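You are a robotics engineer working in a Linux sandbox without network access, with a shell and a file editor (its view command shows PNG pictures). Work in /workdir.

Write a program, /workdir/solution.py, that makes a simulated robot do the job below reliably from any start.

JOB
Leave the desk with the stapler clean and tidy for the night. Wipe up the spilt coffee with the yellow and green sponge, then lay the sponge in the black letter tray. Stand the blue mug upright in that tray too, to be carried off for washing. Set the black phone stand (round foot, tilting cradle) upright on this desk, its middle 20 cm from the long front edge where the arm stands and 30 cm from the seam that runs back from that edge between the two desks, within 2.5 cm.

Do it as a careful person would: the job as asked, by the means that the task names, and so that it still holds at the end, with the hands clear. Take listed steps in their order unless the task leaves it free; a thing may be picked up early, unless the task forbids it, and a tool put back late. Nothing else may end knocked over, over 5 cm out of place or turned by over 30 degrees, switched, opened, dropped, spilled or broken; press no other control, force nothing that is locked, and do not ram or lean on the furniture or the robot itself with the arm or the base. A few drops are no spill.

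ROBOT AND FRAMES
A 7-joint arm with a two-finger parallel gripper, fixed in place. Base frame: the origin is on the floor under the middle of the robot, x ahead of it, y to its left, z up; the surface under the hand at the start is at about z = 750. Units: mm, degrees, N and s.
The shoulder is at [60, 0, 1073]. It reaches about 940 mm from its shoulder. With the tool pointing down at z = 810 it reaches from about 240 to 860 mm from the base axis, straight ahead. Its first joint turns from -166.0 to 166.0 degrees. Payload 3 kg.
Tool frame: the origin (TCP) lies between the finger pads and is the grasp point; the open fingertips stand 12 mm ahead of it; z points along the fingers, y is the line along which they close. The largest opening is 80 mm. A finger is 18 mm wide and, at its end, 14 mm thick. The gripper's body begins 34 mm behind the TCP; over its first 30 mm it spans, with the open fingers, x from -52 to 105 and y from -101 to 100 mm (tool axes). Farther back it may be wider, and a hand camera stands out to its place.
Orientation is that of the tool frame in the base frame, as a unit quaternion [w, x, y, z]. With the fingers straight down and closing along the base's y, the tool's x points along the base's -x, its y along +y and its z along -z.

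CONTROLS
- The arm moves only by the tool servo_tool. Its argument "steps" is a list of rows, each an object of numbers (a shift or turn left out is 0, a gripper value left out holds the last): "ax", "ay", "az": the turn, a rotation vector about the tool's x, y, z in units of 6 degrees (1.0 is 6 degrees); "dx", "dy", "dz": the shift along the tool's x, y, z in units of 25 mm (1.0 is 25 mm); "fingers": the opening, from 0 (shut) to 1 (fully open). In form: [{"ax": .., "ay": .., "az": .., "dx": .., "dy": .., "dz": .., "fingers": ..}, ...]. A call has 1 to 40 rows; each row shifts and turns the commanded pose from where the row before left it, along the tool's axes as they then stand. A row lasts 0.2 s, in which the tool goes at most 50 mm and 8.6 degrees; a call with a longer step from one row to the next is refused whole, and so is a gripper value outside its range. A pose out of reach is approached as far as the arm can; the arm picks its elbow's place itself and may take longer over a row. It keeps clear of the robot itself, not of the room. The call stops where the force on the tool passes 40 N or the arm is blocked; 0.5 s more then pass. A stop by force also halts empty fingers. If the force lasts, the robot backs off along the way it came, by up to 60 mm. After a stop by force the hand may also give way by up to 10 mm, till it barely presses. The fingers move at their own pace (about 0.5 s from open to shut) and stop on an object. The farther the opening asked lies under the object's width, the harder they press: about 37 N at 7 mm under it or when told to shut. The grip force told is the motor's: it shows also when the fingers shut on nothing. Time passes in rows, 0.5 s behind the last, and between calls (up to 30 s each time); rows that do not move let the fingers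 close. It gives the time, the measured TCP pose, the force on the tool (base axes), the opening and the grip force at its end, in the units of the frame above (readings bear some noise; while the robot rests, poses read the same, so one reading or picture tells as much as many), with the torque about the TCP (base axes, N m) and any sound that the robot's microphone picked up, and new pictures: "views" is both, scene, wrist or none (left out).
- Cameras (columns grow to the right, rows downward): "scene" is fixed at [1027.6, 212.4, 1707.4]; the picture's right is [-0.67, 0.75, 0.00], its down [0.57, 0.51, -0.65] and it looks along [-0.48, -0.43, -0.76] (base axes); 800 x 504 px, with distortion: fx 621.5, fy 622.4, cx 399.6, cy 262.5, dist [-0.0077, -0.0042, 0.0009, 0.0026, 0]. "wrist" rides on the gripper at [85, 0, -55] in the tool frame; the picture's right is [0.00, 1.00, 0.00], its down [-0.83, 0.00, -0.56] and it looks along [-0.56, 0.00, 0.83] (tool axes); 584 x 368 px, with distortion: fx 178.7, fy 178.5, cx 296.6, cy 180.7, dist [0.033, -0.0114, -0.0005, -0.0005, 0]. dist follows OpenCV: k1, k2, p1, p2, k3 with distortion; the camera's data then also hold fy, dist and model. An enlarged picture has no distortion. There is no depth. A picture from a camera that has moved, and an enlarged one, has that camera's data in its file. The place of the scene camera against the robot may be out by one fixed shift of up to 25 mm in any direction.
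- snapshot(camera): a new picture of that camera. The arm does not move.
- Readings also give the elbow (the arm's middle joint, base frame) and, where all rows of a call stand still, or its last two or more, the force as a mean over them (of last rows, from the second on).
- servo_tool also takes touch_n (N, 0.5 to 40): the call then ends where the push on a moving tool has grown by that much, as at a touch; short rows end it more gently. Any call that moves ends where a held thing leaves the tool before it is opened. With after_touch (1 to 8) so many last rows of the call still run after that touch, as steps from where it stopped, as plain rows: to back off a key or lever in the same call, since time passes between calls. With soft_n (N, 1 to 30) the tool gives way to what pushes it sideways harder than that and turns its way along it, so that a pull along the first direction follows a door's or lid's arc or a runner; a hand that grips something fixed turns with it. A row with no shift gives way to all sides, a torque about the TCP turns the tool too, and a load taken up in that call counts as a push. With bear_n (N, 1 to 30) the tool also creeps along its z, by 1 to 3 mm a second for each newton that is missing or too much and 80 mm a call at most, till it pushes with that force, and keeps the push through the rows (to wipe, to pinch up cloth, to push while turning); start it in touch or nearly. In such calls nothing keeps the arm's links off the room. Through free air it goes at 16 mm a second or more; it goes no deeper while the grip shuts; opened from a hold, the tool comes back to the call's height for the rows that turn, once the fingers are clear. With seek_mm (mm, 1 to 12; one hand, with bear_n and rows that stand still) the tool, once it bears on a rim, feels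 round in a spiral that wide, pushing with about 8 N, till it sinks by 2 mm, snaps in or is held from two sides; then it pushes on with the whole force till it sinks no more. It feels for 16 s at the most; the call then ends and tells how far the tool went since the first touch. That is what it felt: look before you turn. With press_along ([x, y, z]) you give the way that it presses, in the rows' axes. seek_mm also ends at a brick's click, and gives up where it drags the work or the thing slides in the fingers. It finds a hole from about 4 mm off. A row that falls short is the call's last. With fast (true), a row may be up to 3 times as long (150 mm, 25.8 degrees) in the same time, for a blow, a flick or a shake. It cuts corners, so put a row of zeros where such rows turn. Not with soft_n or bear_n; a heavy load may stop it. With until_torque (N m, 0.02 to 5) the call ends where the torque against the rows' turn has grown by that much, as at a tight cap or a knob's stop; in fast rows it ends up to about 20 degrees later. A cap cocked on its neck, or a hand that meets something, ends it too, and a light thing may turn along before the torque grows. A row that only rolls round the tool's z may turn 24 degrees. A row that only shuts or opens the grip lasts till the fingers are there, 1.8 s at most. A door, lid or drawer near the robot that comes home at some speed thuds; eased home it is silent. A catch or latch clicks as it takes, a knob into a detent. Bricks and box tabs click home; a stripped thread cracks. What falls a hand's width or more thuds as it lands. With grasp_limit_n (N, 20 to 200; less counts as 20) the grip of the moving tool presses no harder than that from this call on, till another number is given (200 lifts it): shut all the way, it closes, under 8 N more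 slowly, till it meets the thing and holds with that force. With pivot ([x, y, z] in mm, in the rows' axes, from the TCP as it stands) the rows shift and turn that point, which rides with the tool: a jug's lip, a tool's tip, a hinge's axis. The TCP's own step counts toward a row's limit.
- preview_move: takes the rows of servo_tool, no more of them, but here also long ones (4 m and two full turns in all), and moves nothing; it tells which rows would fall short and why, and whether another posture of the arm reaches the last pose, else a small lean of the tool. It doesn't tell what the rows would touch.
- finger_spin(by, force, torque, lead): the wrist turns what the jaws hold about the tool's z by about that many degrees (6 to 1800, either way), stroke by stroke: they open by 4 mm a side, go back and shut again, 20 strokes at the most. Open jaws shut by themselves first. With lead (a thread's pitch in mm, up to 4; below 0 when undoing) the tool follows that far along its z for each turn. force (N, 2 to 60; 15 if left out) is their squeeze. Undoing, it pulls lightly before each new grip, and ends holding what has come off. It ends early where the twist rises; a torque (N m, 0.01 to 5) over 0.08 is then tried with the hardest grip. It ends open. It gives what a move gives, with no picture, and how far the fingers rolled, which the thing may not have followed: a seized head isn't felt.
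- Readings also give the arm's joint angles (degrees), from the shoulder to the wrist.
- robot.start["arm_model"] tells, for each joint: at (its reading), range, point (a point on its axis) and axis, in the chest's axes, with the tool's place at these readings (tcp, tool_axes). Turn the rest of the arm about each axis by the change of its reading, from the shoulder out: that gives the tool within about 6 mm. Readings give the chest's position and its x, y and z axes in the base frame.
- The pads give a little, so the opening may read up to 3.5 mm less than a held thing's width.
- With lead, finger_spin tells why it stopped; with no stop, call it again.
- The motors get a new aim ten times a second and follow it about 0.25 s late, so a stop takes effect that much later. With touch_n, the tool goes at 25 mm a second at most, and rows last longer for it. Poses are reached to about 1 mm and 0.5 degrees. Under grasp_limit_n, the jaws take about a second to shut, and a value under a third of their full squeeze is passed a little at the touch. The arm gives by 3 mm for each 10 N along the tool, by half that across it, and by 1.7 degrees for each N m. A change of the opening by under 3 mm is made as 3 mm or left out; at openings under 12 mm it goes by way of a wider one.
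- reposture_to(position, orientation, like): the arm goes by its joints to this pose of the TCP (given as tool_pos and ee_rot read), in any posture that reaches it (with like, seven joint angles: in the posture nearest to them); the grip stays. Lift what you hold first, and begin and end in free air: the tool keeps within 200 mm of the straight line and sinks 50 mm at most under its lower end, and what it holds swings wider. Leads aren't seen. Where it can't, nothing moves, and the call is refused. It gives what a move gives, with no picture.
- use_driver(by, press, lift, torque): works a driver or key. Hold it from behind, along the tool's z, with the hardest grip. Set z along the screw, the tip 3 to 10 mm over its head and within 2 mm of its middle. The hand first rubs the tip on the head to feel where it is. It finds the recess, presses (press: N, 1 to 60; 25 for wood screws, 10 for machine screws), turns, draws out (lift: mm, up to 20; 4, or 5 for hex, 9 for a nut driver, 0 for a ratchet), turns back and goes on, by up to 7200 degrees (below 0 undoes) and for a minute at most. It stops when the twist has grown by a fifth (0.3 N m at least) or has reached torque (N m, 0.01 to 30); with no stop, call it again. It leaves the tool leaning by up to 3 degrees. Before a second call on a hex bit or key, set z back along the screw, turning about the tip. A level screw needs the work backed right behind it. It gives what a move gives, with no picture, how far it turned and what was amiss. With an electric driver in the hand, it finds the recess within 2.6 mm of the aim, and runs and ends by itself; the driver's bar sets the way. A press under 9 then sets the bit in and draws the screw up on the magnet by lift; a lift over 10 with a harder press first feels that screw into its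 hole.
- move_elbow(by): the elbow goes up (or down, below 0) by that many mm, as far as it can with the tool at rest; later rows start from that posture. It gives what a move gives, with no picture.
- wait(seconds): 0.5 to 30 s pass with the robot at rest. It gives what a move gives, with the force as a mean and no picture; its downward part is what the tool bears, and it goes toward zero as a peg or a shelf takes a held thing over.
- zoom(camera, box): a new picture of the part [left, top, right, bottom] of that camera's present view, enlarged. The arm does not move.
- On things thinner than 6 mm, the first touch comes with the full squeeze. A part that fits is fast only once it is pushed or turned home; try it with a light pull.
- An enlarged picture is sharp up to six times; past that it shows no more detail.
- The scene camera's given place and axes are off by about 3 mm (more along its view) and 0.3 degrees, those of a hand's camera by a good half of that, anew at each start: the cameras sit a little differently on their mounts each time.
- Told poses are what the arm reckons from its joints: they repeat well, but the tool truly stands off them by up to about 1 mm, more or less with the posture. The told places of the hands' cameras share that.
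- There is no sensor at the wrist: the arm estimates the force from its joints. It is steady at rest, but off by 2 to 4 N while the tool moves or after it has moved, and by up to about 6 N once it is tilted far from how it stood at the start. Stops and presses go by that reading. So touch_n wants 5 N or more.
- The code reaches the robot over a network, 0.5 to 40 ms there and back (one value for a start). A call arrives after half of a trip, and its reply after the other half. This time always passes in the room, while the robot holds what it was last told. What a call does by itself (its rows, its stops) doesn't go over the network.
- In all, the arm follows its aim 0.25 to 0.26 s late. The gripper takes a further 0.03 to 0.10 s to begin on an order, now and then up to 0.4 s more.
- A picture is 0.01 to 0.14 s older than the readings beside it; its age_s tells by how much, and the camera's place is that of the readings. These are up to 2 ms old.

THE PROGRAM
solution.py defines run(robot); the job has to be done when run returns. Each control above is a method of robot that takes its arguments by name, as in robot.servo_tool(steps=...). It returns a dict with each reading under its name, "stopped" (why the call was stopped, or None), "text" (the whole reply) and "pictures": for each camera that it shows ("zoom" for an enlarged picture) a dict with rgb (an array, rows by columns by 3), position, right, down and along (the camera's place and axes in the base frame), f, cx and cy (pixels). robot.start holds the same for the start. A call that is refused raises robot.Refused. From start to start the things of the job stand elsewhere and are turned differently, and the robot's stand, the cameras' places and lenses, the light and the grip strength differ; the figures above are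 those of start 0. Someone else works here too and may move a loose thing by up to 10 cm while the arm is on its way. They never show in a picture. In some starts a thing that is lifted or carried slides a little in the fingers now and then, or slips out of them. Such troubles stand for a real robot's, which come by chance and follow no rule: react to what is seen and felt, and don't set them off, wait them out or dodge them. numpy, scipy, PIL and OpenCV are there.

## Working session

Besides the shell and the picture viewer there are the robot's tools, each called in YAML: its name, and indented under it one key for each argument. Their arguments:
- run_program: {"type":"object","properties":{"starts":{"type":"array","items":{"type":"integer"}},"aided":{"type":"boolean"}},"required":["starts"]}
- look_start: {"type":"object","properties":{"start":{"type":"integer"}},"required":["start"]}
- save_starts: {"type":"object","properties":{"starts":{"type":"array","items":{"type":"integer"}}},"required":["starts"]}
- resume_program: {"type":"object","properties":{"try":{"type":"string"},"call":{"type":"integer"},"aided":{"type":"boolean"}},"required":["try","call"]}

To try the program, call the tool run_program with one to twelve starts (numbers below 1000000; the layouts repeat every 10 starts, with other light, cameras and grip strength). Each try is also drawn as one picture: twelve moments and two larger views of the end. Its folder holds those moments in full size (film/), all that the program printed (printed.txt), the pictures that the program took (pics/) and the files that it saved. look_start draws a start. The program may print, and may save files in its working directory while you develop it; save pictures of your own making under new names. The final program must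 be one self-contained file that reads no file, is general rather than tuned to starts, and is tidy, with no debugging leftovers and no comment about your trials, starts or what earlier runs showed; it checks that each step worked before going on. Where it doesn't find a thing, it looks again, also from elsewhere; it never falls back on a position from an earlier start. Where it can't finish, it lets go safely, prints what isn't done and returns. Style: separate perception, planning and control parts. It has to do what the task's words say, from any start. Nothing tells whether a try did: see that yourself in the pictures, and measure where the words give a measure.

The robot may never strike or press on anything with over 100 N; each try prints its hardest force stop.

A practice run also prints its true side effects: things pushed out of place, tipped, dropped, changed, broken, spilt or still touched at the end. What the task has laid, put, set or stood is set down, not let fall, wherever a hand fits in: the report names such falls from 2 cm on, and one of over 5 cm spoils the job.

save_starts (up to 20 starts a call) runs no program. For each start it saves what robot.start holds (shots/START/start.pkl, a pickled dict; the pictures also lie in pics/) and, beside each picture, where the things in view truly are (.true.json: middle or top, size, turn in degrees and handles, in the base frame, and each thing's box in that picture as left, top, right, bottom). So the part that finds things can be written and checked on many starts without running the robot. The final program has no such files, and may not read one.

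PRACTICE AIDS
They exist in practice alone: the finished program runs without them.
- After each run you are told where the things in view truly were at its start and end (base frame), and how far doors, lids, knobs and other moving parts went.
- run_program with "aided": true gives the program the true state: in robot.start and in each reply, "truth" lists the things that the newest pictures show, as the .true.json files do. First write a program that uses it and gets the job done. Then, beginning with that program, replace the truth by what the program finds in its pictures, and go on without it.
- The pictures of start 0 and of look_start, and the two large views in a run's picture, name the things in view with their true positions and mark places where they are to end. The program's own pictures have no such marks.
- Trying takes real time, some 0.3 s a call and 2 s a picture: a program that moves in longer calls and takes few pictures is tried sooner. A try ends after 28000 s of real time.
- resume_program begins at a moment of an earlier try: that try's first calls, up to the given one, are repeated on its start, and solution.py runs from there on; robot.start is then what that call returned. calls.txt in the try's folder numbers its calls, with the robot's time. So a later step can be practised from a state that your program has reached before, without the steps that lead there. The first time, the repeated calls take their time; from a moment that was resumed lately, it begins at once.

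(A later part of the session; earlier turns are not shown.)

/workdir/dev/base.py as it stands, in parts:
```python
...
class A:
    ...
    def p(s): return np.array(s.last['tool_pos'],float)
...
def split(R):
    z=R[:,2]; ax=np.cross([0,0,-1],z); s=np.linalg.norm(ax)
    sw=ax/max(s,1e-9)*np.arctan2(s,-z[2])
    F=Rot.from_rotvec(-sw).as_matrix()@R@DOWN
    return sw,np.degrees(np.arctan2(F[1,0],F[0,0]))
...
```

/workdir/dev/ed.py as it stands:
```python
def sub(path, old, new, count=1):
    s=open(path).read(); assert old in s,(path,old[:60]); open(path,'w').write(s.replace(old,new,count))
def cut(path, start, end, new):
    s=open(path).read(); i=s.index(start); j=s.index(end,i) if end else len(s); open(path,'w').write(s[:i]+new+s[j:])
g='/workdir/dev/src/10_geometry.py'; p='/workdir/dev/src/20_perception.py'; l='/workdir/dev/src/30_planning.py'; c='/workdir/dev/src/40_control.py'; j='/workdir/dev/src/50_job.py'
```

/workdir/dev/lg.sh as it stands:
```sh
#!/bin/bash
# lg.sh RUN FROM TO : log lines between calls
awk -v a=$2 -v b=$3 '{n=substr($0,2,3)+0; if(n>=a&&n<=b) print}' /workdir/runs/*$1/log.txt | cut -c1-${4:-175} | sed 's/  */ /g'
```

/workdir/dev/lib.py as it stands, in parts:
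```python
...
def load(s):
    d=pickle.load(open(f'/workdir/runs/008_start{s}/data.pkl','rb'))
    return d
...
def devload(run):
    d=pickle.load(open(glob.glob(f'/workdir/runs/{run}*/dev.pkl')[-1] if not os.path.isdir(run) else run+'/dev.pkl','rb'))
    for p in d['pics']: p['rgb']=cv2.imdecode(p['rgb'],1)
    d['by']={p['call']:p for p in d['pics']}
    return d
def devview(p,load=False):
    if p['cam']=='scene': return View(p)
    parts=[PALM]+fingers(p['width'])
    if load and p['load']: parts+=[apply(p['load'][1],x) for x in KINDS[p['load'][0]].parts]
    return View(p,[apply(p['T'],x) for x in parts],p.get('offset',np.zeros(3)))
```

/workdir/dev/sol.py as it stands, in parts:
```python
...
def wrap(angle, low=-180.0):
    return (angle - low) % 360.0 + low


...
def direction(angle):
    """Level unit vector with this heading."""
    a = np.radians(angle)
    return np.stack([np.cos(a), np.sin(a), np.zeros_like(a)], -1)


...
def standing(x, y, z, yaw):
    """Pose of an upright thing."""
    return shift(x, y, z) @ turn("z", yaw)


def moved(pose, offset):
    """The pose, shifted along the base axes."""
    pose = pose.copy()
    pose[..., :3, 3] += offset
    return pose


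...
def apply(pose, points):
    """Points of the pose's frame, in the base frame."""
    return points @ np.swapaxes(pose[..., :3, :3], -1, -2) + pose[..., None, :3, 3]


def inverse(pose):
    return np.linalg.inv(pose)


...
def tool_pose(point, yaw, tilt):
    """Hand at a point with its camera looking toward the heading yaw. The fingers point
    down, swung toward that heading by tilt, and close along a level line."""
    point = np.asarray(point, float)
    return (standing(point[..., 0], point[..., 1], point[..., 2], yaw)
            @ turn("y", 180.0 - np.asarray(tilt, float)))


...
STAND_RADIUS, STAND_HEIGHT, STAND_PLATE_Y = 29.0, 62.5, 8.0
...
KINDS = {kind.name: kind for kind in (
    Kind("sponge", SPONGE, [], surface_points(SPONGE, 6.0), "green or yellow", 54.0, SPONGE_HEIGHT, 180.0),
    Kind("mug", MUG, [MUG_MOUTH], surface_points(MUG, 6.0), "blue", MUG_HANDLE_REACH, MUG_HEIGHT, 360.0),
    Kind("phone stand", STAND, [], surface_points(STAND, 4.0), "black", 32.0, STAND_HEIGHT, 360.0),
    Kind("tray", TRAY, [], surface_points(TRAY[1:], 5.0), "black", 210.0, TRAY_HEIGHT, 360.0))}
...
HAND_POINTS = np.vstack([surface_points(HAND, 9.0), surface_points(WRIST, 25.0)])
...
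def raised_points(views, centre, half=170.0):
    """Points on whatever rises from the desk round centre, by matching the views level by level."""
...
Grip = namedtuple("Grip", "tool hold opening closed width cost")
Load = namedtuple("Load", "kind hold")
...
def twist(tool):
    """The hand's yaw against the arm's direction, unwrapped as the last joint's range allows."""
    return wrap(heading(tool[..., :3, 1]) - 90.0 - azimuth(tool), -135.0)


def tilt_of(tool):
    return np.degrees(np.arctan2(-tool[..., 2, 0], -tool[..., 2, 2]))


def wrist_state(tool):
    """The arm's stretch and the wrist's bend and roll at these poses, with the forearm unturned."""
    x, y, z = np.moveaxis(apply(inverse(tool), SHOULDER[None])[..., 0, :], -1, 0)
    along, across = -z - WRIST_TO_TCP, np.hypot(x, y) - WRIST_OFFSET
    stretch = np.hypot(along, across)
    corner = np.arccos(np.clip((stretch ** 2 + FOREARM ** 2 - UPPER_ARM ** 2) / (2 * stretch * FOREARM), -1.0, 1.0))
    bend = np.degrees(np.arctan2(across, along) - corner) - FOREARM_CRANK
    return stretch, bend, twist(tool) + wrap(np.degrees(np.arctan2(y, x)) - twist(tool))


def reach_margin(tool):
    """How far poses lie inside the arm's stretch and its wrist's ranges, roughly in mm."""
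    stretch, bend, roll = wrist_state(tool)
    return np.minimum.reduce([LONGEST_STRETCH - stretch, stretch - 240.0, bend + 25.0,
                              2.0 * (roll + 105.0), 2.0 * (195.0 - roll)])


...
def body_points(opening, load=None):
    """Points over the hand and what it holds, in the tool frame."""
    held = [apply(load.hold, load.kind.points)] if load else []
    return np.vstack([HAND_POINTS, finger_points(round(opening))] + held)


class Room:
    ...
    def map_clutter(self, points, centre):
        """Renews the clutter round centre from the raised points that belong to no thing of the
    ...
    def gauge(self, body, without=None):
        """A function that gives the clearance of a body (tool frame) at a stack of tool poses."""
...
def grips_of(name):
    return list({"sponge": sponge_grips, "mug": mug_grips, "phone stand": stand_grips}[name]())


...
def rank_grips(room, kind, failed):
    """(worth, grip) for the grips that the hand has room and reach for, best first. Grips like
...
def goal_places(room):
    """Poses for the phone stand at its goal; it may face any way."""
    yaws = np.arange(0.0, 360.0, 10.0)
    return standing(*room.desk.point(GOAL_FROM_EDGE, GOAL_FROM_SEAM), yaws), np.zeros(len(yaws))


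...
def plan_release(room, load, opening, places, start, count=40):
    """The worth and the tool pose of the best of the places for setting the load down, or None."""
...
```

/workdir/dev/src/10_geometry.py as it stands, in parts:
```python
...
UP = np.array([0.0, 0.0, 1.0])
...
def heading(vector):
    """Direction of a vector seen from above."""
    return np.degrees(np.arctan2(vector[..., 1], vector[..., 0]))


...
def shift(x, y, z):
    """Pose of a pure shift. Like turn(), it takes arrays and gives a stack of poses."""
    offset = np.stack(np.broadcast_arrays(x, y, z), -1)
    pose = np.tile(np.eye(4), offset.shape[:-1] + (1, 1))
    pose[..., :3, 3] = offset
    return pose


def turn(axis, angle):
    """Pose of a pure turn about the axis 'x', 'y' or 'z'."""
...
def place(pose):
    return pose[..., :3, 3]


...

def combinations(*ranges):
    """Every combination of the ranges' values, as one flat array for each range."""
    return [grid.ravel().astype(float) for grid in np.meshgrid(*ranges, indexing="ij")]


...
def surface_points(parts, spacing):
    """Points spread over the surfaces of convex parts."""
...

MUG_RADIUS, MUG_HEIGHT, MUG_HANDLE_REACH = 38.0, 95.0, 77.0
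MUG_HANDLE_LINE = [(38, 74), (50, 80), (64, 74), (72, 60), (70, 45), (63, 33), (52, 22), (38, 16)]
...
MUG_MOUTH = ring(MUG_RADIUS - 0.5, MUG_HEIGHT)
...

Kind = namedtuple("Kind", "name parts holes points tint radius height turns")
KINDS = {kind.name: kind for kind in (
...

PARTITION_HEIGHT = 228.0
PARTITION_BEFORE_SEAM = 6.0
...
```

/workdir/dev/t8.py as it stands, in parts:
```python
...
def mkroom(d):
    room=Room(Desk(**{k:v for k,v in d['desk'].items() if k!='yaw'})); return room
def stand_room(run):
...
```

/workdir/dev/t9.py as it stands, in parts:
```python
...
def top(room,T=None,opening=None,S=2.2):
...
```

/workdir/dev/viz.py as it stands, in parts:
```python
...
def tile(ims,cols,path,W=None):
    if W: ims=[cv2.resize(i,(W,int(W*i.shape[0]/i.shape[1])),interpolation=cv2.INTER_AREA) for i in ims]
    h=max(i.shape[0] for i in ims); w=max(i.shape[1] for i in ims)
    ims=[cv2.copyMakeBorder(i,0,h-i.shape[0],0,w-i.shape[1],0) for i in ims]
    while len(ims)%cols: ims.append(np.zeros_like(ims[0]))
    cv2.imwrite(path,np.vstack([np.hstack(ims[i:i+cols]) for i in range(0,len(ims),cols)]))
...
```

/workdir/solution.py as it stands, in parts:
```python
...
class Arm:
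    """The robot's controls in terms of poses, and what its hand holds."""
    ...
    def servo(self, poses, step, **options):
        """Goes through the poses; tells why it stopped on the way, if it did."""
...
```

View /workdir/dev/t.png

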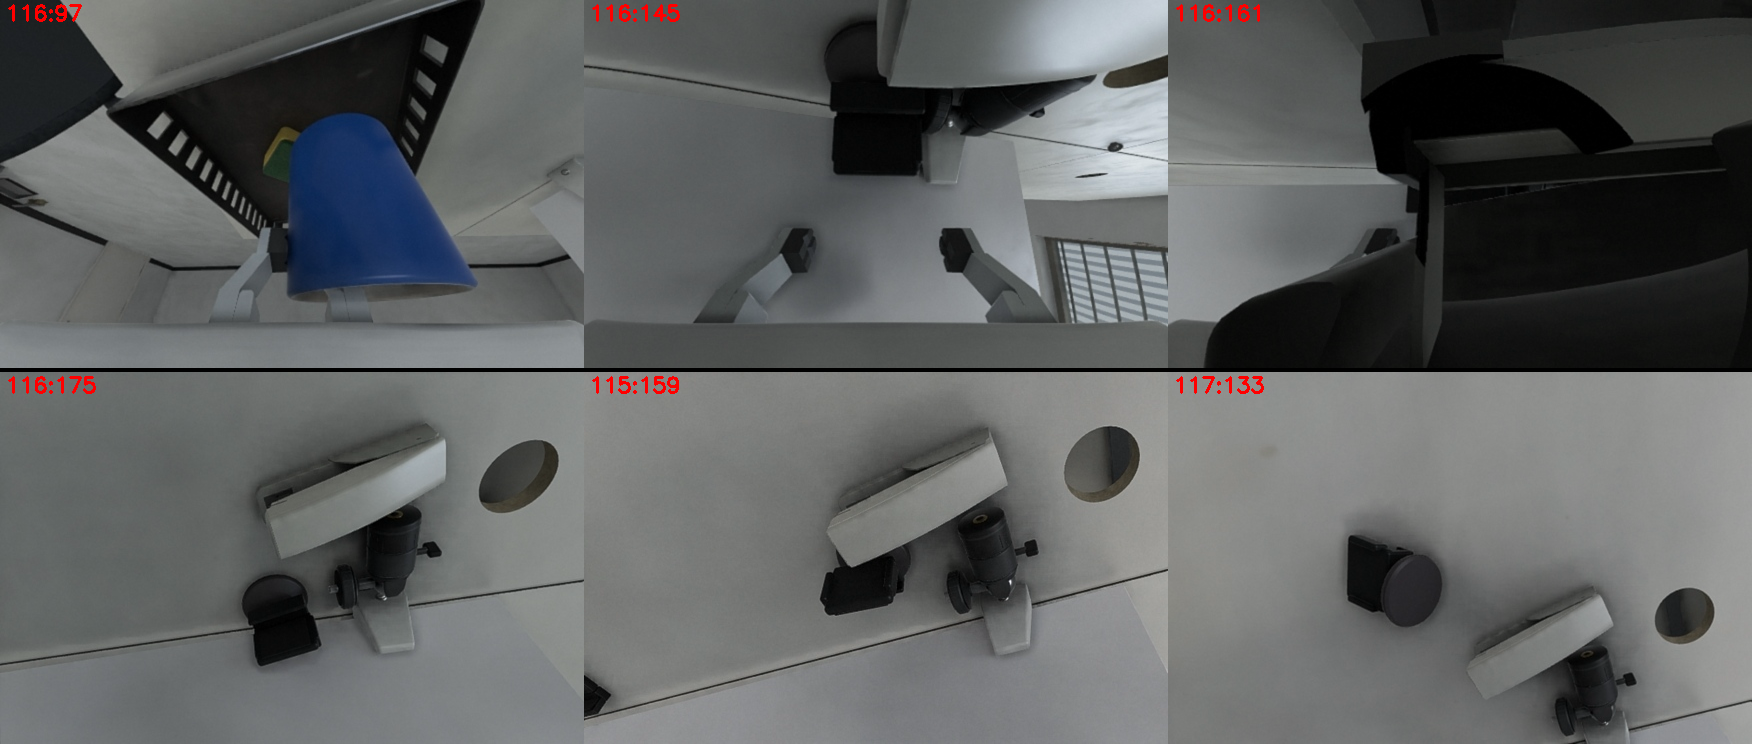

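```bash
cd /workdir/dev; head -c 2500 t9.py; echo ------; head -c 1500 t8.py; echo -----; cat viz.py | head -30; python - <<'E'
import pickle
d=pickle.load(open('/workdir/runs/018_start116/dev.pkl','rb'))
print(d['start']['arm_model'])
T={t['name']:t for p in d['pics'] for t in p['truth'] or []}
for n in ('stapler','stapler arm','phone stand','mug','sponge','letter tray'): print({k:v for k,v in T[n].items() if k not in('box',)})
print(list(T))
E
```

```text
from t8 import *
def top(room,T=None,opening=None,S=2.2):
    im=np.full((int(260*S),int(260*S),3),255,np.uint8)
    def px(P):
        u,v=room.desk.uv(P); return np.c_[(v-250)*S,(640-u)*S].astype(int)
    P=room.clutter[np.argsort(room.clutter[:,2])]
    for q,z in zip(px(P),P[:,2]): cv2.circle(im,tuple(q),3,[int(x) for x in cv2.applyColorMap(np.uint8([[np.clip((z-750)*3,0,255)]]),cv2.COLORMAP_JET)[0,0]],-1)
    for part in STAND: cv2.polylines(im,[cv2.convexHull(px(apply(room.things['phone stand'],part)))],True,(0,0,0),1)
    if T is not None:
        for part in HAND+fingers(opening): cv2.polylines(im,[cv2.convexHull(px(apply(T,part)))],True,(255,0,255),1)
    y=int((640-room.desk.depth+6)*S); cv2.line(im,(0,y),(999,y),(0,0,0),1)
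    return im
if __name__=='__main__':
  ims=[]
  for run in ['014_start%d'%s for s in (106,105,101)]:
    d,room,vs=stand_room(run); k=KINDS['phone stand']
    w,g=next(rank_grips(room,k)); ims.append(top(room,room.things[k.name]@g.tool,g.opening))
    ims.append(np.clip(vs[1].colour[:,:,::-1]*(170/vs[1].white),0,255).astype(np.uint8))
  viz.tile(ims[::2]+ims[1::2],3,'t.png',W=572)
------
from lib import *
def mkroom(d):
    room=Room(Desk(**{k:v for k,v in d['desk'].items() if k!='yaw'})); return room
def stand_room(run):
    d=devload(run); room=mkroom(d)
    log=open(glob.glob(f'/workdir/runs/{run}*/log.txt')[-1]).read().split('\n')
    import re
    ln=[l for l in log if 'fit_standing phone' in l]
    first=[int(l[1:4]) for l in log if 'raised_points' in l][0]
    l=[l for l in ln if int(l[1:4])==first][0]
    x,y,z,yaw=map(float,re.search(r'\((\S+) (\S+) (\S+) y(\S+)',l).groups())
    room.things['phone stand']=standing(x,y,z,yaw)
    vs=[devview(p) for p in d['pics'] if p['cam']=='zoom' and p['call']<=first][-4:]
    room.map_clutter(raised_points(vs,np.array([x,y,z])),np.array([x,y,z]))
    return d,room,vs
if __name__=='__main__':
  for run in ['013_start102']+['014_start%d'%s for s in (100,101,103,104,105,106,107,109)]:
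    d,room,vs=stand_room(run); k=KINDS['phone stand']; t=time.time()
    plans=plan_transfers(room,k,goal_places(room)); pose=room.things['phone stand']
    print(run,'uv',np.round(room.desk.uv(place(pose))),'yaw %.0f'%wrap(yaw_of(pose)-room.desk.yaw),'%.1fs'%(time.time()-t))
    rg=list(rank_grips(room,k))
    for name,sel in (('near',[e for e in rg if tilt_of(e[1].tool)>=0]),('far',[e for e in rg if tilt_of(e[1].tool)<0])):
        for w,g in sel[:1]:
            T=pose@g.tool; r=rank_places(room,Load(k,g.hold,None),g.opening,goal_places(room),T)
            print('   ',name,'w%.0f'%w,'clear %.1f'%room.gauge(body_points(g.opening),k.-----
from base import *
import itertools
def box_edges(lo,hi):
    c=np.array(list(itertools.product(*zip(lo,hi))),float)
    return [(c[i],c[j]) for i in range(8) for j in range(i) if bin(i^j).count('1')==1]
def xf(edges,R,p): return [(R@a+p,R@b+p) for a,b in edges]
def circle(c,r,z,n=48):
    t=np.linspace(0,2*np.pi,n+1); P=np.c_[c[0]+r*np.cos(t),c[1]+r*np.sin(t),np.full(n+1,z)]
    return list(zip(P[:-1],P[1:]))
def show(pic,g=1.0,s=1):
    im=(255*(pic['rgb'][:,:,::-1]/255.)**g).astype(np.uint8)
    return cv2.resize(im,None,fx=s,fy=s,interpolation=cv2.INTER_CUBIC) if s!=1 else im.copy()
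def draw(im,pic,edges,col=(0,0,255),s=1):
    for a,b in edges:
        P=np.linspace(a,b,6)
        if ((P-pic['position'])@pic['along']).min()<5: continue
        q=(project(pic,P)+0.5)*s-0.5
        if np.abs(q).max()>2e4: continue
        cv2.polylines(im,[np.round(q*16).astype(np.int32)],False,col,1,cv2.LINE_AA,4)
    return im
def tile(ims,cols,path,W=None):
    if W: ims=[cv2.resize(i,(W,int(W*i.shape[0]/i.shape[1])),interpolation=cv2.INTER_AREA) for i in ims]
    h=max(i.shape[0] for i in ims); w=max(i.shape[1] for i in ims)
    ims=[cv2.copyMakeBorder(i,0,h-i.shape[0],0,w-i.shape[1],0) for i in ims]
    while len(ims)%cols: ims.append(np.zeros_like(ims[0]))
    cv2.imwrite(path,np.vstack([np.hstack(ims[i:i+cols]) for i in range(0,len(ims),cols)]))
def triang(obs):
    A=np.zeros((3,3)); b=np.zeros(3)
    for c,px in obs:
        d=rays(c,np.array(px,float)); d/=np.linalg.norm(d); M=np.eye(3)-np.outer(d,d); A+=M; b+=M@c['position']
{'at': [19.45, -14.53, 0.07, 146.77, -0.04, 47.62, 19.46], 'range': [[-164.0, 164.0], [-99.0, 99.0], [-164.0, 164.0], [6.0, 174.0], [-164.0, 164.0], [-33.0, 179.0], [-209.0, 119.0]], 'point': [[60.0, 0.0, 0.0], [60.0, 0.0, 0.0], [-14.7, -26.4, 305.9], [60.5, 0.3, 326.6], [380.8, 113.8, 129.5], [380.8, 113.8, 129.5], [464.0, 143.2, 22.7]], 'axis': [[0.0, 0.0, 1.0], [-0.333, 0.9429, 0.0], [-0.2365, -0.0835, 0.968], [-0.3342, 0.9425, -0.0003], [0.6978, 0.2472, -0.6722], [-0.3346, 0.9424, -0.0008], [0.0025, 0.0001, -1.0]], 'slides': [False, False, False, False, False, False, False], 'tcp': [464.2, 143.2, -77.3], 'tool_axes': [[-1.0, -0.0015, -0.0025], [-0.0015, 1.0, 0.0001], [0.0025, 0.0001, -1.0]]}
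{'name': 'stapler', 'centre': [174.0, 786.0, 763.0], 'size': [117.0, 32.0, 26.0], 'yaw': 10.0, 'tilt': 0, 'foot_top_z': [750.0, 776.0]}
{'name': 'stapler arm', 'centre': [176.0, 786.0, 792.0], 'handles': [[210.0, 792.0, 800.0]], 'moves': 'turns', 'axis': [-0.17, 0.99, 0.0], 'pivot': [127.0, 778.0, 770.0], 'now': 0.0, 'shut_open': [0.0, 7.0]}
{'name': 'phone stand', 'centre': [229.0, 884.0, 760.0], 'size': [57.0, 57.0, 21.0], 'yaw': 13.0, 'tilt': 0, 'foot_top_z': [750.0, 771.0]}
{'name': 'mug', 'centre': [639.0, 523.0, 801.0], 'size': [116.0, 78.0, 95.0], 'yaw': 44.0, 'tilt': 0, 'foot_top_z': [754.0, 849.0], 'handles': [[678.0, 560.0, 809.0]]}
{'name': 'sponge', 'centre': [706.0, 483.0, 770.0], 'corners': [[705.0, 537.0, 783.0], [657.0, 461.0, 757.0], [708.0, 429.0, 757.0], [756.0, 505.0, 771.0]], 'top_z': 786.0}
{'name': 'letter tray', 'centre': [737.0, 490.0, 783.0], 'size': [255.0, 345.0, 65.0], 'yaw': 103.0, 'tilt': 0, 'foot_top_z': [750.0, 815.0]}
['sponge', 'letter tray', 'mug', 'phone stand', 'front right desk', 'front right office chair backrest', 'stapler arm', 'staple magazine', 'stapler', 'camera ball head', 'phone stand cradle', 'ball head camera plate', 'phone clamp', 'clamp jaw', 'ball head thumb screw', 'front right office chair seat', 'furniture screw']
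```

```bash
cd /workdir/dev; cat > u1.py <<'E'
from t9 import *
import sol
def grips(tilts,zs=(45.,49.,53.,57.)):
    for yaw, tilt, z, short in itertools.product(np.arange(0.0, 360.0, 4.0), tilts, zs, (0.0, 6.0)):
        skew = abs(wrap(2.0 * yaw) / 2.0)
        cost = 0.1 * abs(tilt) + 0.8 * max(z - 53.0,0) + 0.4 * short
        sh=short*np.sign(tilt)
        tool = tool_pose(np.array([0.0, STAND_PLATE_Y, z]) - sh * direction(yaw), yaw, tilt)
        if skew <= 56.0:
            square = 180.0 * round(yaw / 180.0)
            held = tool_pose(np.array([0.0, STAND_PLATE_Y, z]) - sh * direction(square), square, tilt)
            yield Grip(tool, inverse(held), 36.0 + 12.0 * (skew // 16.0), 0.0, 9.0, cost + 0.18 * skew)
        elif skew >= 68.0:
            tool = moved(tool, (0.0, 3.0, 0.0))
            yield Grip(tool, inverse(tool), 74.0, 0.0, 51.0, cost + 5.0 + 0.4 * (90.0 - skew) + 0.6 * short)
ims=[]
for run in ['018_start116','018_start111','018_start115']:
    d,room,vs=stand_room(run); k=KINDS['phone stand']; pose=room.things[k.name]
    for name,G in (('near',grips_of(k.name)),('far',list(grips((-40,-48,-55,-62,-70),(49.,53.))))):
        sol.grips_of=lambda n:G
        rg=rank_grips(room,k,[])
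        for i,(w,g) in zip(range(2),rg):
            T=pose@g.tool; r=plan_release(room,Load(k,g.hold),g.opening,goal_places(room),T)
            print(run[-3:],name,'w%.0f op%.0f z%.0f'%(w,g.opening,g.tool[2,3]),'clear %.1f'%room.gauge(body_points(g.opening),k.name)(T),'reach %.0f tw%.0f t%.0f'%(reach_margin(T),twist(T),tilt_of(T)),np.round(wrist_state(T)),r and ('rel w%.0f tw%.0f'%(r[0],twist(r[1])),np.round(wrist_state(r[1]))))
            if i==0: ims.append(top(room,T,g.opening))
viz.tile(ims[::2]+ims[1::2],3,'t.png',W=500)
E
python u1.py
```

```text
111 near w9 op72 z53 clear 8.4 reach 13 tw-9 t35 [701.  19. -15.] ('rel w46 tw-61', array([392.,   5., -84.]))
111 near w9 op60 z61 clear 9.3 reach 21 tw-5 t40 [693.  11.  -9.] ('rel w46 tw-61', array([389.,   5., -87.]))
115 near w19 op74 z53 clear 9.8 reach 31 tw20 t35 [683.  17.  30.] ('rel w46 tw67', array([373.,   8.,  90.]))
115 near w18 op74 z53 clear 9.5 reach 36 tw20 t40 [677.  11.  33.] ('rel w46 tw67', array([373.,   9.,  94.]))
```

```bash
cd /workdir/dev; cat > u2.py <<'E'
from t9 import *
import sol,re
def stand_room2(run,nth=1):
    d=devload(run); room=mkroom(d)
    log=open(glob.glob(f'/workdir/runs/{run}*/log.txt')[-1]).read().split('\n')
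    first=[int(l[1:4]) for l in log if 'raised_points' in l][nth]
    l=[l for l in log if 'fit_standing phone' in l and int(l[1:4])==first][0]
    x,y,z,yaw=map(float,re.search(r'\((\S+) (\S+) (\S+) y(\S+)',l).groups())
    room.things['phone stand']=standing(x,y,z,yaw)
    vs=[devview(p) for p in d['pics'] if p['cam']=='zoom' and p['call']<=first][-4:]
    room.map_clutter(raised_points(vs,np.array([x,y,z])),np.array([x,y,z]))
    return d,room,vs
if __name__=='__main__':
  src=open('u1.py').read(); exec(src[src.index('def grips'):src.index('ims=[]')])
  ims=[]
  for run in ['018_start116','018_start111','018_start115']:
    d,room,vs=stand_room2(run); k=KINDS['phone stand']; pose=room.things[k.name]; own=cKDTree(k.points)
    for name,G in (('near',grips_of(k.name)),('far',list(grips((-40,-48,-55,-62,-70),(49.,53.))))):
        tools=pose@np.array([g.tool for g in G]); rm=reach_margin(tools); idx=np.where(rm>0)[0]
        cl=np.array([room.gauge(body_points(G[i].opening),k.name)(tools[i]) for i in idx])
        for n,j in enumerate(np.argsort(-cl)[:3]):
            g=G[idx[j]]; T=tools[idx[j]]
            print(run[-3:],name,len(idx),'op%.0f z%.0f'%(g.opening,g.tool[2,3]),'clear %.1f own %.1f'%(cl[j],own.query(apply(g.tool, HAND_POINTS))[0].min()),'reach %.0f tw%.0f t%.0f'%(reach_margin(T),twist(T),tilt_of(T)),np.round(wrist_state(T)))
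            if n==0: ims.append(top(room,T,g.opening))
  viz.tile(ims[::2]+ims[1::2],3,'t.png',W=500)
E
python u2.py
```

```text
116 near 219 op74 z61 clear 3.0 own 27.4 reach 16 tw6 t45 [698.   6.  13.]
116 near 219 op74 z61 clear 2.3 own 27.6 reach 7 tw2 t35 [707.  22.   4.]
116 near 219 op74 z53 clear 2.1 own 21.4 reach 5 tw2 t35 [709.  22.   4.]
116 far 180 op72 z53 clear 1.6 own 18.5 reach 16 tw162 t-48 [698.   6. 144.]
116 far 180 op72 z53 clear 1.3 own 15.9 reach 12 tw171 t-48 [702.   4. 159.]
116 far 180 op74 z53 clear 1.2 own 21.4 reach 14 tw182 t-55 [700.  -8. 188.]
111 near 357 op60 z61 clear 12.0 own 25.4 reach 15 tw-4 t35 [699.  19.  -7.]
111 near 357 op72 z61 clear 11.5 own 25.0 reach 21 tw-8 t40 [693.  11. -15.]
111 near 357 op72 z61 clear 11.5 own 25.9 reach 15 tw-8 t35 [699.  19. -13.]
111 far 209 op60 z49 clear 2.2 own 14.0 reach 3 tw188 t-40 [696.  11. 193.]
111 far 209 op60 z53 clear 1.7 own 13.3 reach 4 tw188 t-40 [701.  13. 193.]
111 far 209 op60 z49 clear 1.6 own 10.9 reach 13 tw184 t-40 [701.  12. 186.]
115 near 712 op74 z57 clear 9.2 own 30.0 reach 6 tw25 t22 [708.  41.  30.]
115 near 712 op74 z61 clear 9.2 own 33.7 reach 7 tw25 t22 [707.  41.  30.]
115 near 712 op74 z53 clear 9.2 own 26.3 reach 6 tw25 t22 [708.  41.  30.]
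115 far 266 op74 z53 clear 0.8 own 26.1 reach 18 tw181 t-48 [669.  -7. 182.]
115 far 266 op74 z49 clear 0.7 own 24.9 reach 8 tw185 t-48 [670.  -6. 191.]
115 far 266 op74 z49 clear 0.7 own 18.0 reach 20 tw177 t-48 [676.  -5. 173.]
```

```bash
cd /workdir/dev; sed -i 's/    room.map_clutter(raised_points(vs,np.array(\[x,y,z\]))/    vs=[v.without(parts=room.parts_of_others(None)) for v in vs]\n&/' u2.py; python u2.py
```

```text
116 near 219 op74 z61 clear 7.9 own 29.1 reach 6 tw11 t35 [708.  23.  16.]
116 near 219 op74 z61 clear 7.8 own 28.8 reach 12 tw11 t40 [702.  15.  18.]
116 near 219 op74 z61 clear 7.8 own 30.0 reach 5 tw15 t35 [709.  25.  22.]
116 far 180 op72 z53 clear 1.3 own 18.5 reach 16 tw162 t-48 [698.   6. 144.]
116 far 180 op74 z53 clear 1.1 own 16.6 reach 9 tw182 t-55 [705.  -6. 187.]
116 far 180 op74 z49 clear 1.1 own 15.5 reach 1 tw186 t-48 [706.   4. 194.]
111 near 357 op60 z61 clear 24.6 own 26.0 reach 8 tw4 t30 [706.  28.   5.]
111 near 357 op60 z61 clear 24.3 own 26.2 reach 8 tw-0 t30 [706.  28.  -1.]
111 near 357 op60 z61 clear 23.4 own 25.4 reach 7 tw8 t30 [707.  28.  11.]
111 far 209 op60 z49 clear 1.6 own 10.9 reach 13 tw184 t-40 [701.  12. 186.]
111 far 209 op60 z49 clear 1.5 own 14.5 reach 19 tw180 t-40 [695.  10. 179.]
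111 far 209 op60 z53 clear 1.5 own 12.7 reach 18 tw180 t-48 [696.   0. 179.]
115 near 712 op74 z61 clear 18.7 own 33.5 reach 27 tw29 t35 [687.  23.  42.]
115 near 712 op74 z57 clear 18.7 own 30.2 reach 26 tw29 t35 [688.  23.  42.]
115 near 712 op74 z61 clear 18.4 own 33.7 reach 33 tw29 t40 [681.  17.  46.]
115 far 266 op74 z49 clear 1.0 own 24.9 reach 8 tw185 t-48 [670.  -6. 191.]
115 far 266 op74 z53 clear 1.0 own 25.0 reach 18 tw177 t-48 [669.  -7. 173.]
115 far 266 op74 z53 clear 0.8 own 26.1 reach 18 tw181 t-48 [669.  -7. 182.]
```

View /workdir/dev/t.png

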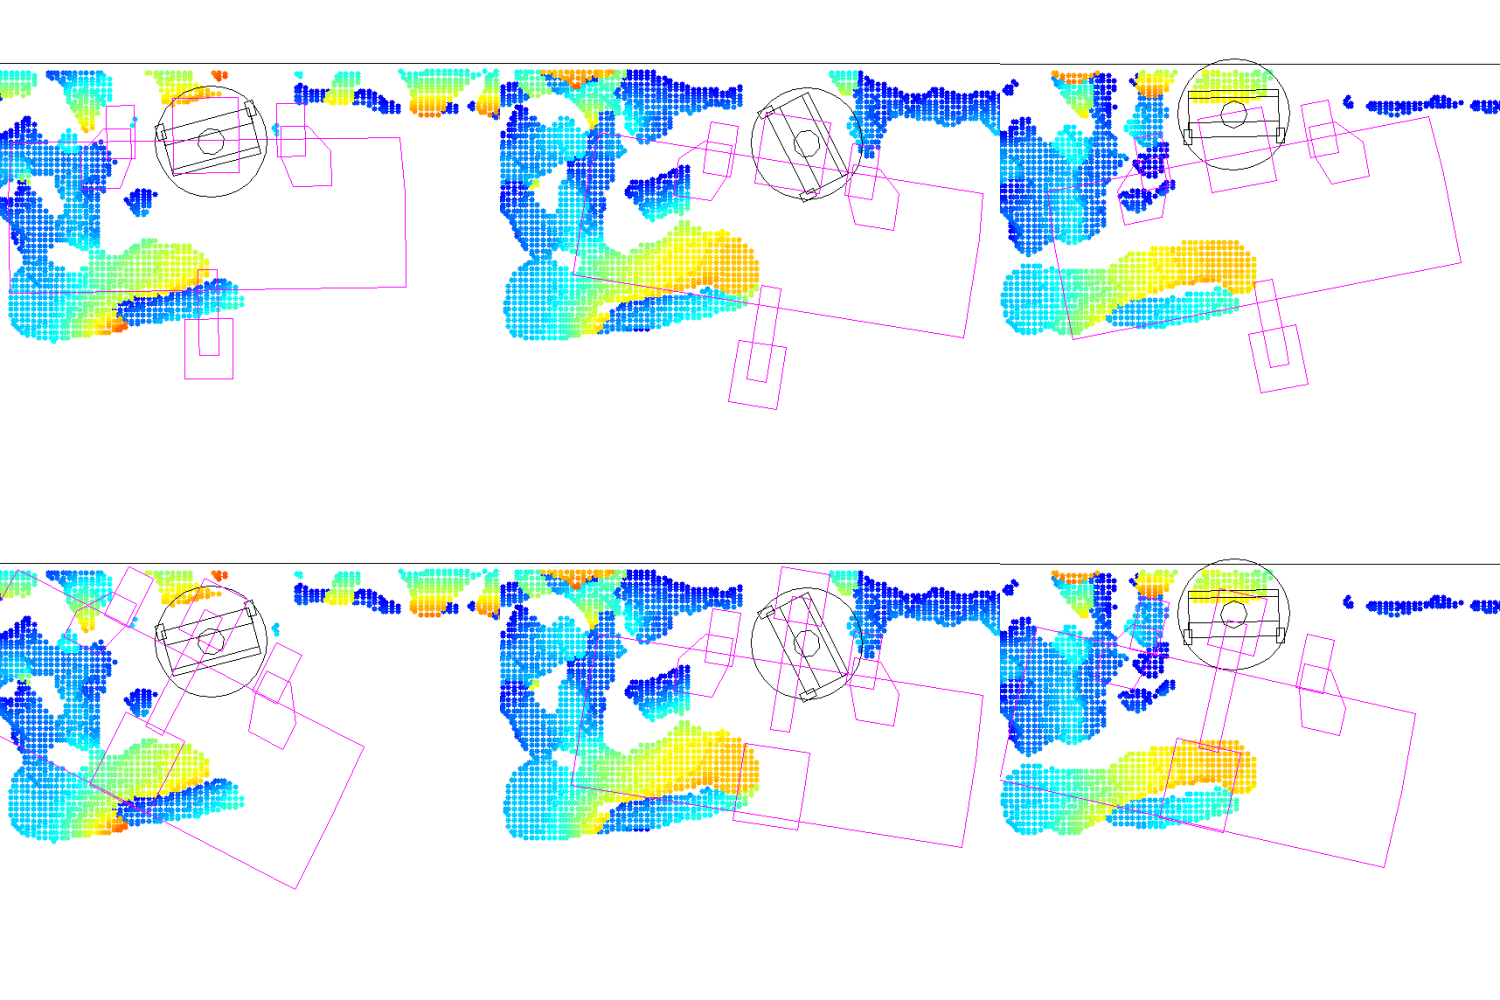

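```bash
cd /workdir/dev; cat > exp.sh <<'E'
#!/bin/bash
# exp.sh FILE : library + experiment as solution.py
cd /workdir/dev; cat src/*.py $1 > ../solution.py
E
chmod +x exp.sh; cat > x1.py <<'E'

def run(robot):
    arm=Arm(robot)
    def show(out,tag):
        T={t['name']:t for t in out.get('truth') or []}
        s=T.get('phone stand',{}); c=T.get('phone stand cradle',{})
        print(tag,np.round(out['tool_pos']),'w',out['width'],out['finger_force'],'F',np.round(out['wrist_force']),s.get('centre'),s.get('yaw'),s.get('tilt'),c.get('centre'),(out['stopped'] or '')[:30])
    robot.snapshot(camera='scene')
    T0=arm.tool
    for off in [(0,0,0.5),(0.8,-4.5,1),(1.6,-8.9,2)]+[(1.6,-8.9,z) for z in (6,10,14,18,22,26,30,34,40)]:
        arm.servo([moved(T0,off)],8.0); show(arm.state,off)
E
./exp.sh x1.py; sed -n 160,164p ../runs/018_start116/calls.txt | cut -c1-100
```

```text
160 318.2 s servo_tool
161 318.2 s snapshot
162 319.8 s servo_tool
163 321.4 s servo_tool
164 322.3 s servo_tool
```

resume_program:
  try: "018_start116"
  call: 162
  aided: true

```text
start 116: the program ran to its end; ended at 328 s after 13 calls; force stops 0; side effects: phone stand cradle is still touched; picture: runs/019_start116/film.png
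truly, at the start (base frame, mm): sponge middle [202.0, 611.0, 766.0]; letter tray top [737.0, 490.0, 754.0], turned 103.0 degrees; mug middle [388.0, 786.0, 797.0], turned 70.0 degrees; phone stand middle [210.0, 865.0, 761.0], turned 15.0 degrees; front right desk top [450.0, 590.0, 750.0], turned 0.0 degrees; front right office chair backrest middle [453.0, 125.0, 623.0], turned to -0.0 degrees (shut 0.0, open 2.0)
truly, at the end (base frame, mm): sponge middle [706.0, 483.0, 770.0]; letter tray top [737.0, 490.0, 754.0], turned 103.0 degrees; mug middle [639.0, 523.0, 801.0], turned 44.0 degrees; phone stand middle [213.0, 856.0, 800.0], turned 15.0 degrees; front right desk top [450.0, 590.0, 750.0], turned 0.0 degrees; phone stand cradle middle [210.0, 860.0, 826.0], turned to -0.0 degrees (shut 0.0, open 50.0); ball head camera plate middle [158.0, 867.0, 767.0], turned to 0.0 degrees (shut 0.0, open 120.0); stapler arm middle [176.0, 786.0, 792.0], turned to 0.0 degrees (shut 0.0, open 7.0); camera ball head middle [138.0, 843.0, 767.0], turned 0.0 degrees; staple magazine middle [173.0, 786.0, 771.0], turned to -0.0 degrees (shut 0.0, open 6.0); stapler middle [174.0, 786.0, 763.0], turned 10.0 degrees; ball head thumb screw middle [110.0, 846.0, 768.0], turned to 0.0 degrees (shut 0.0, open 180.0); furniture screw middle [-106.0, 893.0, 756.0], turned -20.0 degrees; clamp jaw middle [597.0, 880.0, 761.0], slid to -0.0 (shut 0.0, open 32.0); phone clamp middle [596.0, 842.0, 763.0], turned -1.0 degrees
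truly, parts that move: front right office chair backrest turns from 0 (shut) to 2 (open) degrees: -0 at the start, -0 to -0 on the way, -0 at the end; stapler arm turns from 0 (shut) to 7 (open) degrees: 0 at the start, 0 to 0 on the way, 0 at the end; staple magazine turns from 0 (shut) to 6 (open) degrees: -0 at the start, -0 to -0 on the way, -0 at the end; phone stand cradle turns from 0 (shut) to 50 (open) degrees: -0 at the start, -0 to -0 on the way, -0 at the end; ball head camera plate turns from 0 (shut) to 120 (open) degrees: 0 at the start, 0 to 0 on the way, 0 at the end; clamp jaw slides from 0 (shut) to 32 (open) mm: -0 at the start, -0 to -0 on the way, -0 at the end; front right office chair seat turns from 0 (shut) to 12 (open) degrees: -0 at the start, -0 to -0 on the way, -0 at the end; ball head thumb screw turns from 0 (shut) to 180 (open) degrees: 0 at the start, 0 to 0 on the way, 0 at the end
(0, 0, 0.5) [208. 870. 807.] w 53.0 30.9 F [-2. -2.  1.] [211.0, 865.0, 761.0] 15.0 1 [209.0, 869.0, 788.0] 
(0.8, -4.5, 1) [208. 865. 808.] w 54.3 0.4 F [-2.  0. -0.] [212.0, 861.0, 761.0] 15.0 0 [209.0, 865.0, 787.0] 
(1.6, -8.9, 2) [209. 861. 809.] w 53.0 31.0 F [-3. -1. -2.] [214.0, 857.0, 762.0] 15.0 1 [211.0, 860.0, 788.0] 
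(1.6, -8.9, 6) [209. 861. 812.] w 53.0 30.6 F [-2. -1. -1.] [213.0, 857.0, 765.0] 15.0 1 [211.0, 860.0, 791.0] 
(1.6, -8.9, 10) [209. 861. 816.] w 53.0 30.6 F [-2. -1. -2.] [213.0, 857.0, 769.0] 15.0 0 [210.0, 860.0, 796.0] 
(1.6, -8.9, 14) [209. 860. 820.] w 53.0 30.8 F [-3. -1. -1.] [214.0, 856.0, 773.0] 15.0 1 [211.0, 860.0, 800.0] 
(1.6, -8.9, 18) [209. 861. 825.] w 53.0 31.0 F [-3. -1. -0.] [213.0, 857.0, 777.0] 15.0 0 [210.0, 861.0, 804.0] 
(1.6, -8.9, 22) [210. 862. 830.] w 53.0 30.9 F [-2. -1. -0.] [214.0, 857.0, 782.0] 15.0 0 [211.0, 861.0, 809.0] 
(1.6, -8.9, 26) [209. 860. 832.] w 53.0 30.8 F [-2. -0. -1.] [213.0, 856.0, 785.0] 15.0 1 [210.0, 860.0, 811.0] 
(1.6, -8.9, 30) [209. 861. 836.] w 53.0 31.0 F [-2.  0. -2.] [213.0, 856.0, 789.0] 15.0 1 [210.0, 860.0, 815.0] 
(1.6, -8.9, 34) [209. 862. 840.] w 53.0 31.0 F [-2. -0. -1.] [213.0, 857.0, 793.0] 15.0 0 [210.0, 861.0, 820.0] 
(1.6, -8.9, 40) [209. 860. 847.] w 53.0 31.3 F [-3. -1. -1.] [213.0, 856.0, 800.0] 15.0 1 [210.0, 860.0, 826.0]
```

```bash
cd /workdir/dev; ./lg.sh 115 151 211 | grep -E "fit_|SETB" | cut -c1-110; ./lg.sh 117 127 180 | grep -E "fit_|SETB" | cut -c1-110; grep -h "fit_standing phone" ../runs/018_start11[0-48-9]/log.txt ../runs/017*/log.txt | sed 's/.*) m//' | cut -c1-4 | sort | uniq -c | tr '\n' ' '
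```

```text
[161 300.0] fit_standing phone stand (335.2 782.8 750.0 y171 l0) m0.76 s1.00 g0.18 3.4s
[176 321.6] fit_standing phone stand (248.1 800.0 750.0 y-150 l0) m0.79 s1.00 g0.00 3.2s
[184 333.3] fit_standing phone stand (692.3 792.8 750.0 y99 l0) m0.63 s1.00 g0.07 2.9s
[192 344.4] fit_standing phone stand (334.9 782.9 750.0 y172 l0) m0.78 s1.00 g0.18 3.2s
[200 354.7] fit_standing phone stand (248.5 798.6 750.0 y-147 l0) m0.76 s1.00 g0.09 3.4s
[208 365.8] fit_standing phone stand (247.9 802.2 750.0 y-154 l0) m0.80 s1.00 g0.01 3.1s
[211 377.7] fit_near phone stand (255.9 780.4 750.0 y-147 l0) m0.89 s0.64 g0.13 d23.2 0.1s
[211 377.7] !! SETBACK the phone stand may have been moved
[137 241.1] fit_standing phone stand (327.2 657.0 750.0 y98 l0) m0.78 s1.00 g0.06 3.5s
[145 252.2] fit_standing phone stand (331.1 654.9 750.0 y106 l0) m0.80 s1.00 g0.06 3.1s
[159 271.7] fit_standing phone stand (331.5 654.6 750.0 y106 l0) m0.80 s1.00 g0.06 3.3s
[167 282.5] fit_standing phone stand (644.8 792.6 750.0 y100 l0) m0.66 s1.00 g0.08 3.3s
[176 295.0] fit_standing phone stand (198.3 800.3 750.0 y-149 l0) m0.81 s1.00 g0.01 3.1s
[180 307.8] fit_near phone stand (207.8 775.8 750.0 y-120 l0) m0.85 s0.38 g0.16 d26.3 0.0s
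[180 307.8] !! SETBACK the phone stand may have been moved
      1 0.66       2 0.84      13 0.85       5 0.86       2 0.88       8 0.89       1 0.90       6 0.91 
```

```bash
cd /workdir; for s in 111 118 119; do n=$(grep -m1 SETBACK runs/018_start$s/log.txt | cut -c2-4); dev/lg.sh $s $((n-1)) $n 120| grep -E "TRUTH|fit_near mug"; grep -m1 "fit_standing mug" runs/018_start$s/log.txt | cut -c13-70; done; cat runs/018*/log.txt runs/017*/log.txt | grep fit_near | sed 's/phone stand/stand/' | awk '{for(i=1;i<=NF;i++){if($i=="fit_near")n=$(i+1); if($i~/^m[0-9]/)m=substr($i,2); if($i~/^s[0-9]/)s=substr($i,2); if($i~/^g-?[0-9]/)g=substr($i,2); if($i~/^d[0-9]/)d=substr($i,2)}; c[n]++; if(s+0>0.3&&(m+0<0.6||(d+0>6&&g+0>0.04))) print n,m,s,g,d} END{for(k in c)print k,c[k]}' | sort
```

```text
[ 87 180.9] TRUTH mug [485, 665, 797, -79, 0]
[ 88 180.9] fit_near mug (456.1 749.3 750.0 y-99 l0) m0.06 s1.00 g0.05 d14.6 0.1s
  fit_standing mug (469.9 752.7 750.0 y-82 l0) m0.93 s1.00
[ 80 160.2] TRUTH mug [729, -343, 798, 33, 0]
[ 81 160.2] fit_near mug (714.2 -352.2 750.0 y5 l0) m0.85 s1.00 g0.72 d62.3 0.1s
  fit_standing mug (699.6 -412.8 750.0 y34 l0) m0.89 s1.00
[ 89 154.3] TRUTH mug [570, -559, 798, 10, 0]
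[ 90 154.3] fit_near mug (553.3 -561.8 750.0 y-49 l0) m0.93 s1.00 g0.82 d68.8 0.1s
  fit_standing mug (562.0 -493.7 750.0 y-0 l0) m0.88 s1.00
mug 0.06 1.00 0.05 14.6
mug 0.85 1.00 0.72 62.3
mug 0.93 1.00 0.82 68.8
mug 40
sponge 43
stand 0.45 0.32 0.17 34.1
stand 0.47 0.53 0.00 0.0
stand 0.56 0.51 0.03 7.8
stand 0.58 0.35 0.16 26.3
stand 0.63 0.84 0.17 8.9
stand 0.67 0.48 0.09 21.5
stand 0.81 0.95 0.07 28.9
stand 0.85 0.38 0.16 26.3
stand 0.89 0.46 0.16 27.7
stand 0.89 0.49 0.15 25.2
stand 0.89 0.57 0.11 19.2
stand 0.89 0.64 0.13 23.2
stand 0.90 0.71 0.11 14.3
stand 48
tray 0.44 1.00 0.26 4.8
tray 0.53 0.79 0.00 0.6
tray 0.86 0.63 0.12 17.0
tray 0.89 0.62 0.06 11.1
tray 0.91 0.79 0.07 6.2
tray 52
```

```bash
cd /workdir/dev; cp -r src src_v2; python - <<'E'
from ed import *
# ---------------- geometry
sub(g,'''def combinations(*ranges):''','''def tilt_of(tool):
    return np.degrees(np.arctan2(-tool[..., 2, 0], -tool[..., 2, 2]))


def levelled(tool):
    """The nearest tool pose whose fingers close along a level line."""
    return tool_pose(place(tool), heading(tool[..., :3, 1]) - 90.0, tilt_of(tool))


def lowest(pose, points):
    return apply(pose, points)[..., 2].min(-1)


def combinations(*ranges):''')
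sub(l,'''def tilt_of(tool):
    return np.degrees(np.arctan2(-tool[..., 2, 0], -tool[..., 2, 2]))


''','')
cut(g,'Kind = namedtuple(','PARTITION_HEIGHT','''
class Kind:
    """A thing's shape and colour. It looks the same again after the turn `turns`. Each of its
    topples is a heading of its own and the angle by which it falls that way."""

    def __init__(self, name, tint, parts, points, holes=(), turns=360.0, topples=()):
        self.name, self.tint, self.parts, self.points, self.holes = name, tint, parts, points, holes
        self.turns, self.topples = turns, topples
        self.corners = np.vstack(parts)
        self.radius, self.height = np.linalg.norm(self.corners[:, :2], axis=1).max(), self.corners[:, 2].max()

    def middle(self, pose):
        return place(pose @ shift(0.0, 0.0, self.height / 2))

    def resting(self, pose, level):
        """The pose, raised or lowered till the thing touches the level."""
        return moved(pose, (level - lowest(pose, self.corners))[..., None] * UP)

    def centred(self, pose):
        """The pose, with the thing's middle over the origin and its lowest point at height zero."""
        return self.resting(moved(pose, -self.middle(pose)), 0.0)

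    def tipped(self, side, angle):
        return self.centred(turn("y", angle) @ turn("z", -side))


SPONGE = Kind("sponge", "green or yellow", SPONGE_SHAPE, surface_points(SPONGE_SHAPE, 6.0), turns=180.0,
              topples=[(90.0, 90.0)])
MUG = Kind("mug", "blue", MUG_SHAPE, surface_points(MUG_SHAPE, 6.0), holes=[MUG_MOUTH],
           topples=[(64.0, 90.0), (-64.0, 90.0)])
STAND = Kind("phone stand", "black", STAND_SHAPE, surface_points(STAND_SHAPE, 4.0),
             topples=[(90.0, 105.0), (-90.0, 117.0), (0.0, 93.0), (180.0, 93.0)])
TRAY = Kind("tray", "black", TRAY_SHAPE, surface_points(TRAY_SHAPE[1:], 5.0))
KINDS = (TRAY, SPONGE, MUG, STAND)

''')
import re
s=open(g).read()
for n in ('SPONGE','MUG','STAND','TRAY'):
    s=re.sub(r'^%s (\+?=) \['%n,r'%s_SHAPE \1 ['%n,s,flags=re.M)
s=s.replace("MUG_RADIUS, MUG_HEIGHT, MUG_HANDLE_REACH = 38.0, 95.0, 77.0","MUG_RADIUS, MUG_HEIGHT = 38.0, 95.0")
open(g,'w').write(s)
E
sed -n '/^# A shape is/,/^class Kind/p' src/10_geometry.py
```

```text
# A shape is a list of convex parts, each given by its corners. Things have their origin
# in the middle of their underside.

SPONGE_LENGTH, SPONGE_WIDTH, SPONGE_HEIGHT = 92.0, 63.0, 32.5
SPONGE_SHAPE = [np.vstack([rounded_outline(SPONGE_LENGTH / 2, SPONGE_WIDTH / 2, 8.0, z) for z in (0.0, SPONGE_HEIGHT)])]

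MUG_RADIUS, MUG_HEIGHT = 38.0, 95.0
MUG_HANDLE_LINE = [(38, 74), (50, 80), (64, 74), (72, 60), (70, 45), (63, 33), (52, 22), (38, 16)]
MUG_SHAPE = [np.vstack([ring(MUG_RADIUS - 2.0, 0.0), ring(MUG_RADIUS, 4.0), ring(MUG_RADIUS, MUG_HEIGHT - 1.0)])]
MUG_SHAPE += [np.vstack([block((x - 2.5, x + 2.5), (-5.5, 5.5), (z - 2.5, z + 2.5)) for x, z in ends])
        for ends in zip(MUG_HANDLE_LINE, MUG_HANDLE_LINE[1:])]
MUG_MOUTH = ring(MUG_RADIUS - 0.5, MUG_HEIGHT)

STAND_RADIUS, STAND_HEIGHT, STAND_PLATE_Y = 29.0, 62.5, 8.0
STAND_SHAPE = [np.vstack([ring(STAND_RADIUS, 0.0), ring(STAND_RADIUS, 4.0), ring(15.0, 11.0)]),   # foot
         np.vstack([ring(7.0, 5.0, 8), ring(7.0, 22.0, 8)]),                               # neck
         block((-23.5, 23.5), (4.0, 11.8), (21.0, STAND_HEIGHT)),                          # back plate
         block((-23.5, 23.5), (-12.5, 11.8), (21.0, 26.0)),                                # shelf
         block((-23.5, 23.5), (-12.5, -8.9), (21.0, 33.5)),                                # lip
         block((22.0, 26.2), (7.5, 15.3), (25.5, 55.5)),                                   # side jaws
         block((-26.2, -22.0), (7.5, 15.3), (25.5, 55.5))]

TRAY_HALF_X, TRAY_HALF_Y, TRAY_HEIGHT, TRAY_WALL, TRAY_FLOOR = 123.0, 169.0, 64.0, 4.0, 4.0
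TRAY_SHAPE = [block((-TRAY_HALF_X, TRAY_HALF_X), (-TRAY_HALF_Y, TRAY_HALF_Y), (0.0, 8.0)),
        block((-TRAY_HALF_X, TRAY_HALF_X), (TRAY_HALF_Y - TRAY_WALL, TRAY_HALF_Y), (0.0, TRAY_HEIGHT))]
TRAY_SHAPE += [block((side * (TRAY_HALF_X - TRAY_WALL), side * TRAY_HALF_X), (-TRAY_HALF_Y, TRAY_HALF_Y), (0.0, TRAY_HEIGHT))
         for side in (-1, 1)]
TRAY_SHAPE += [block((side * 99.0, side * TRAY_HALF_X), (-TRAY_HALF_Y, TRAY_WALL - TRAY_HALF_Y), (0.0, TRAY_HEIGHT))
         for side in (-1, 1)]


class Kind:
```

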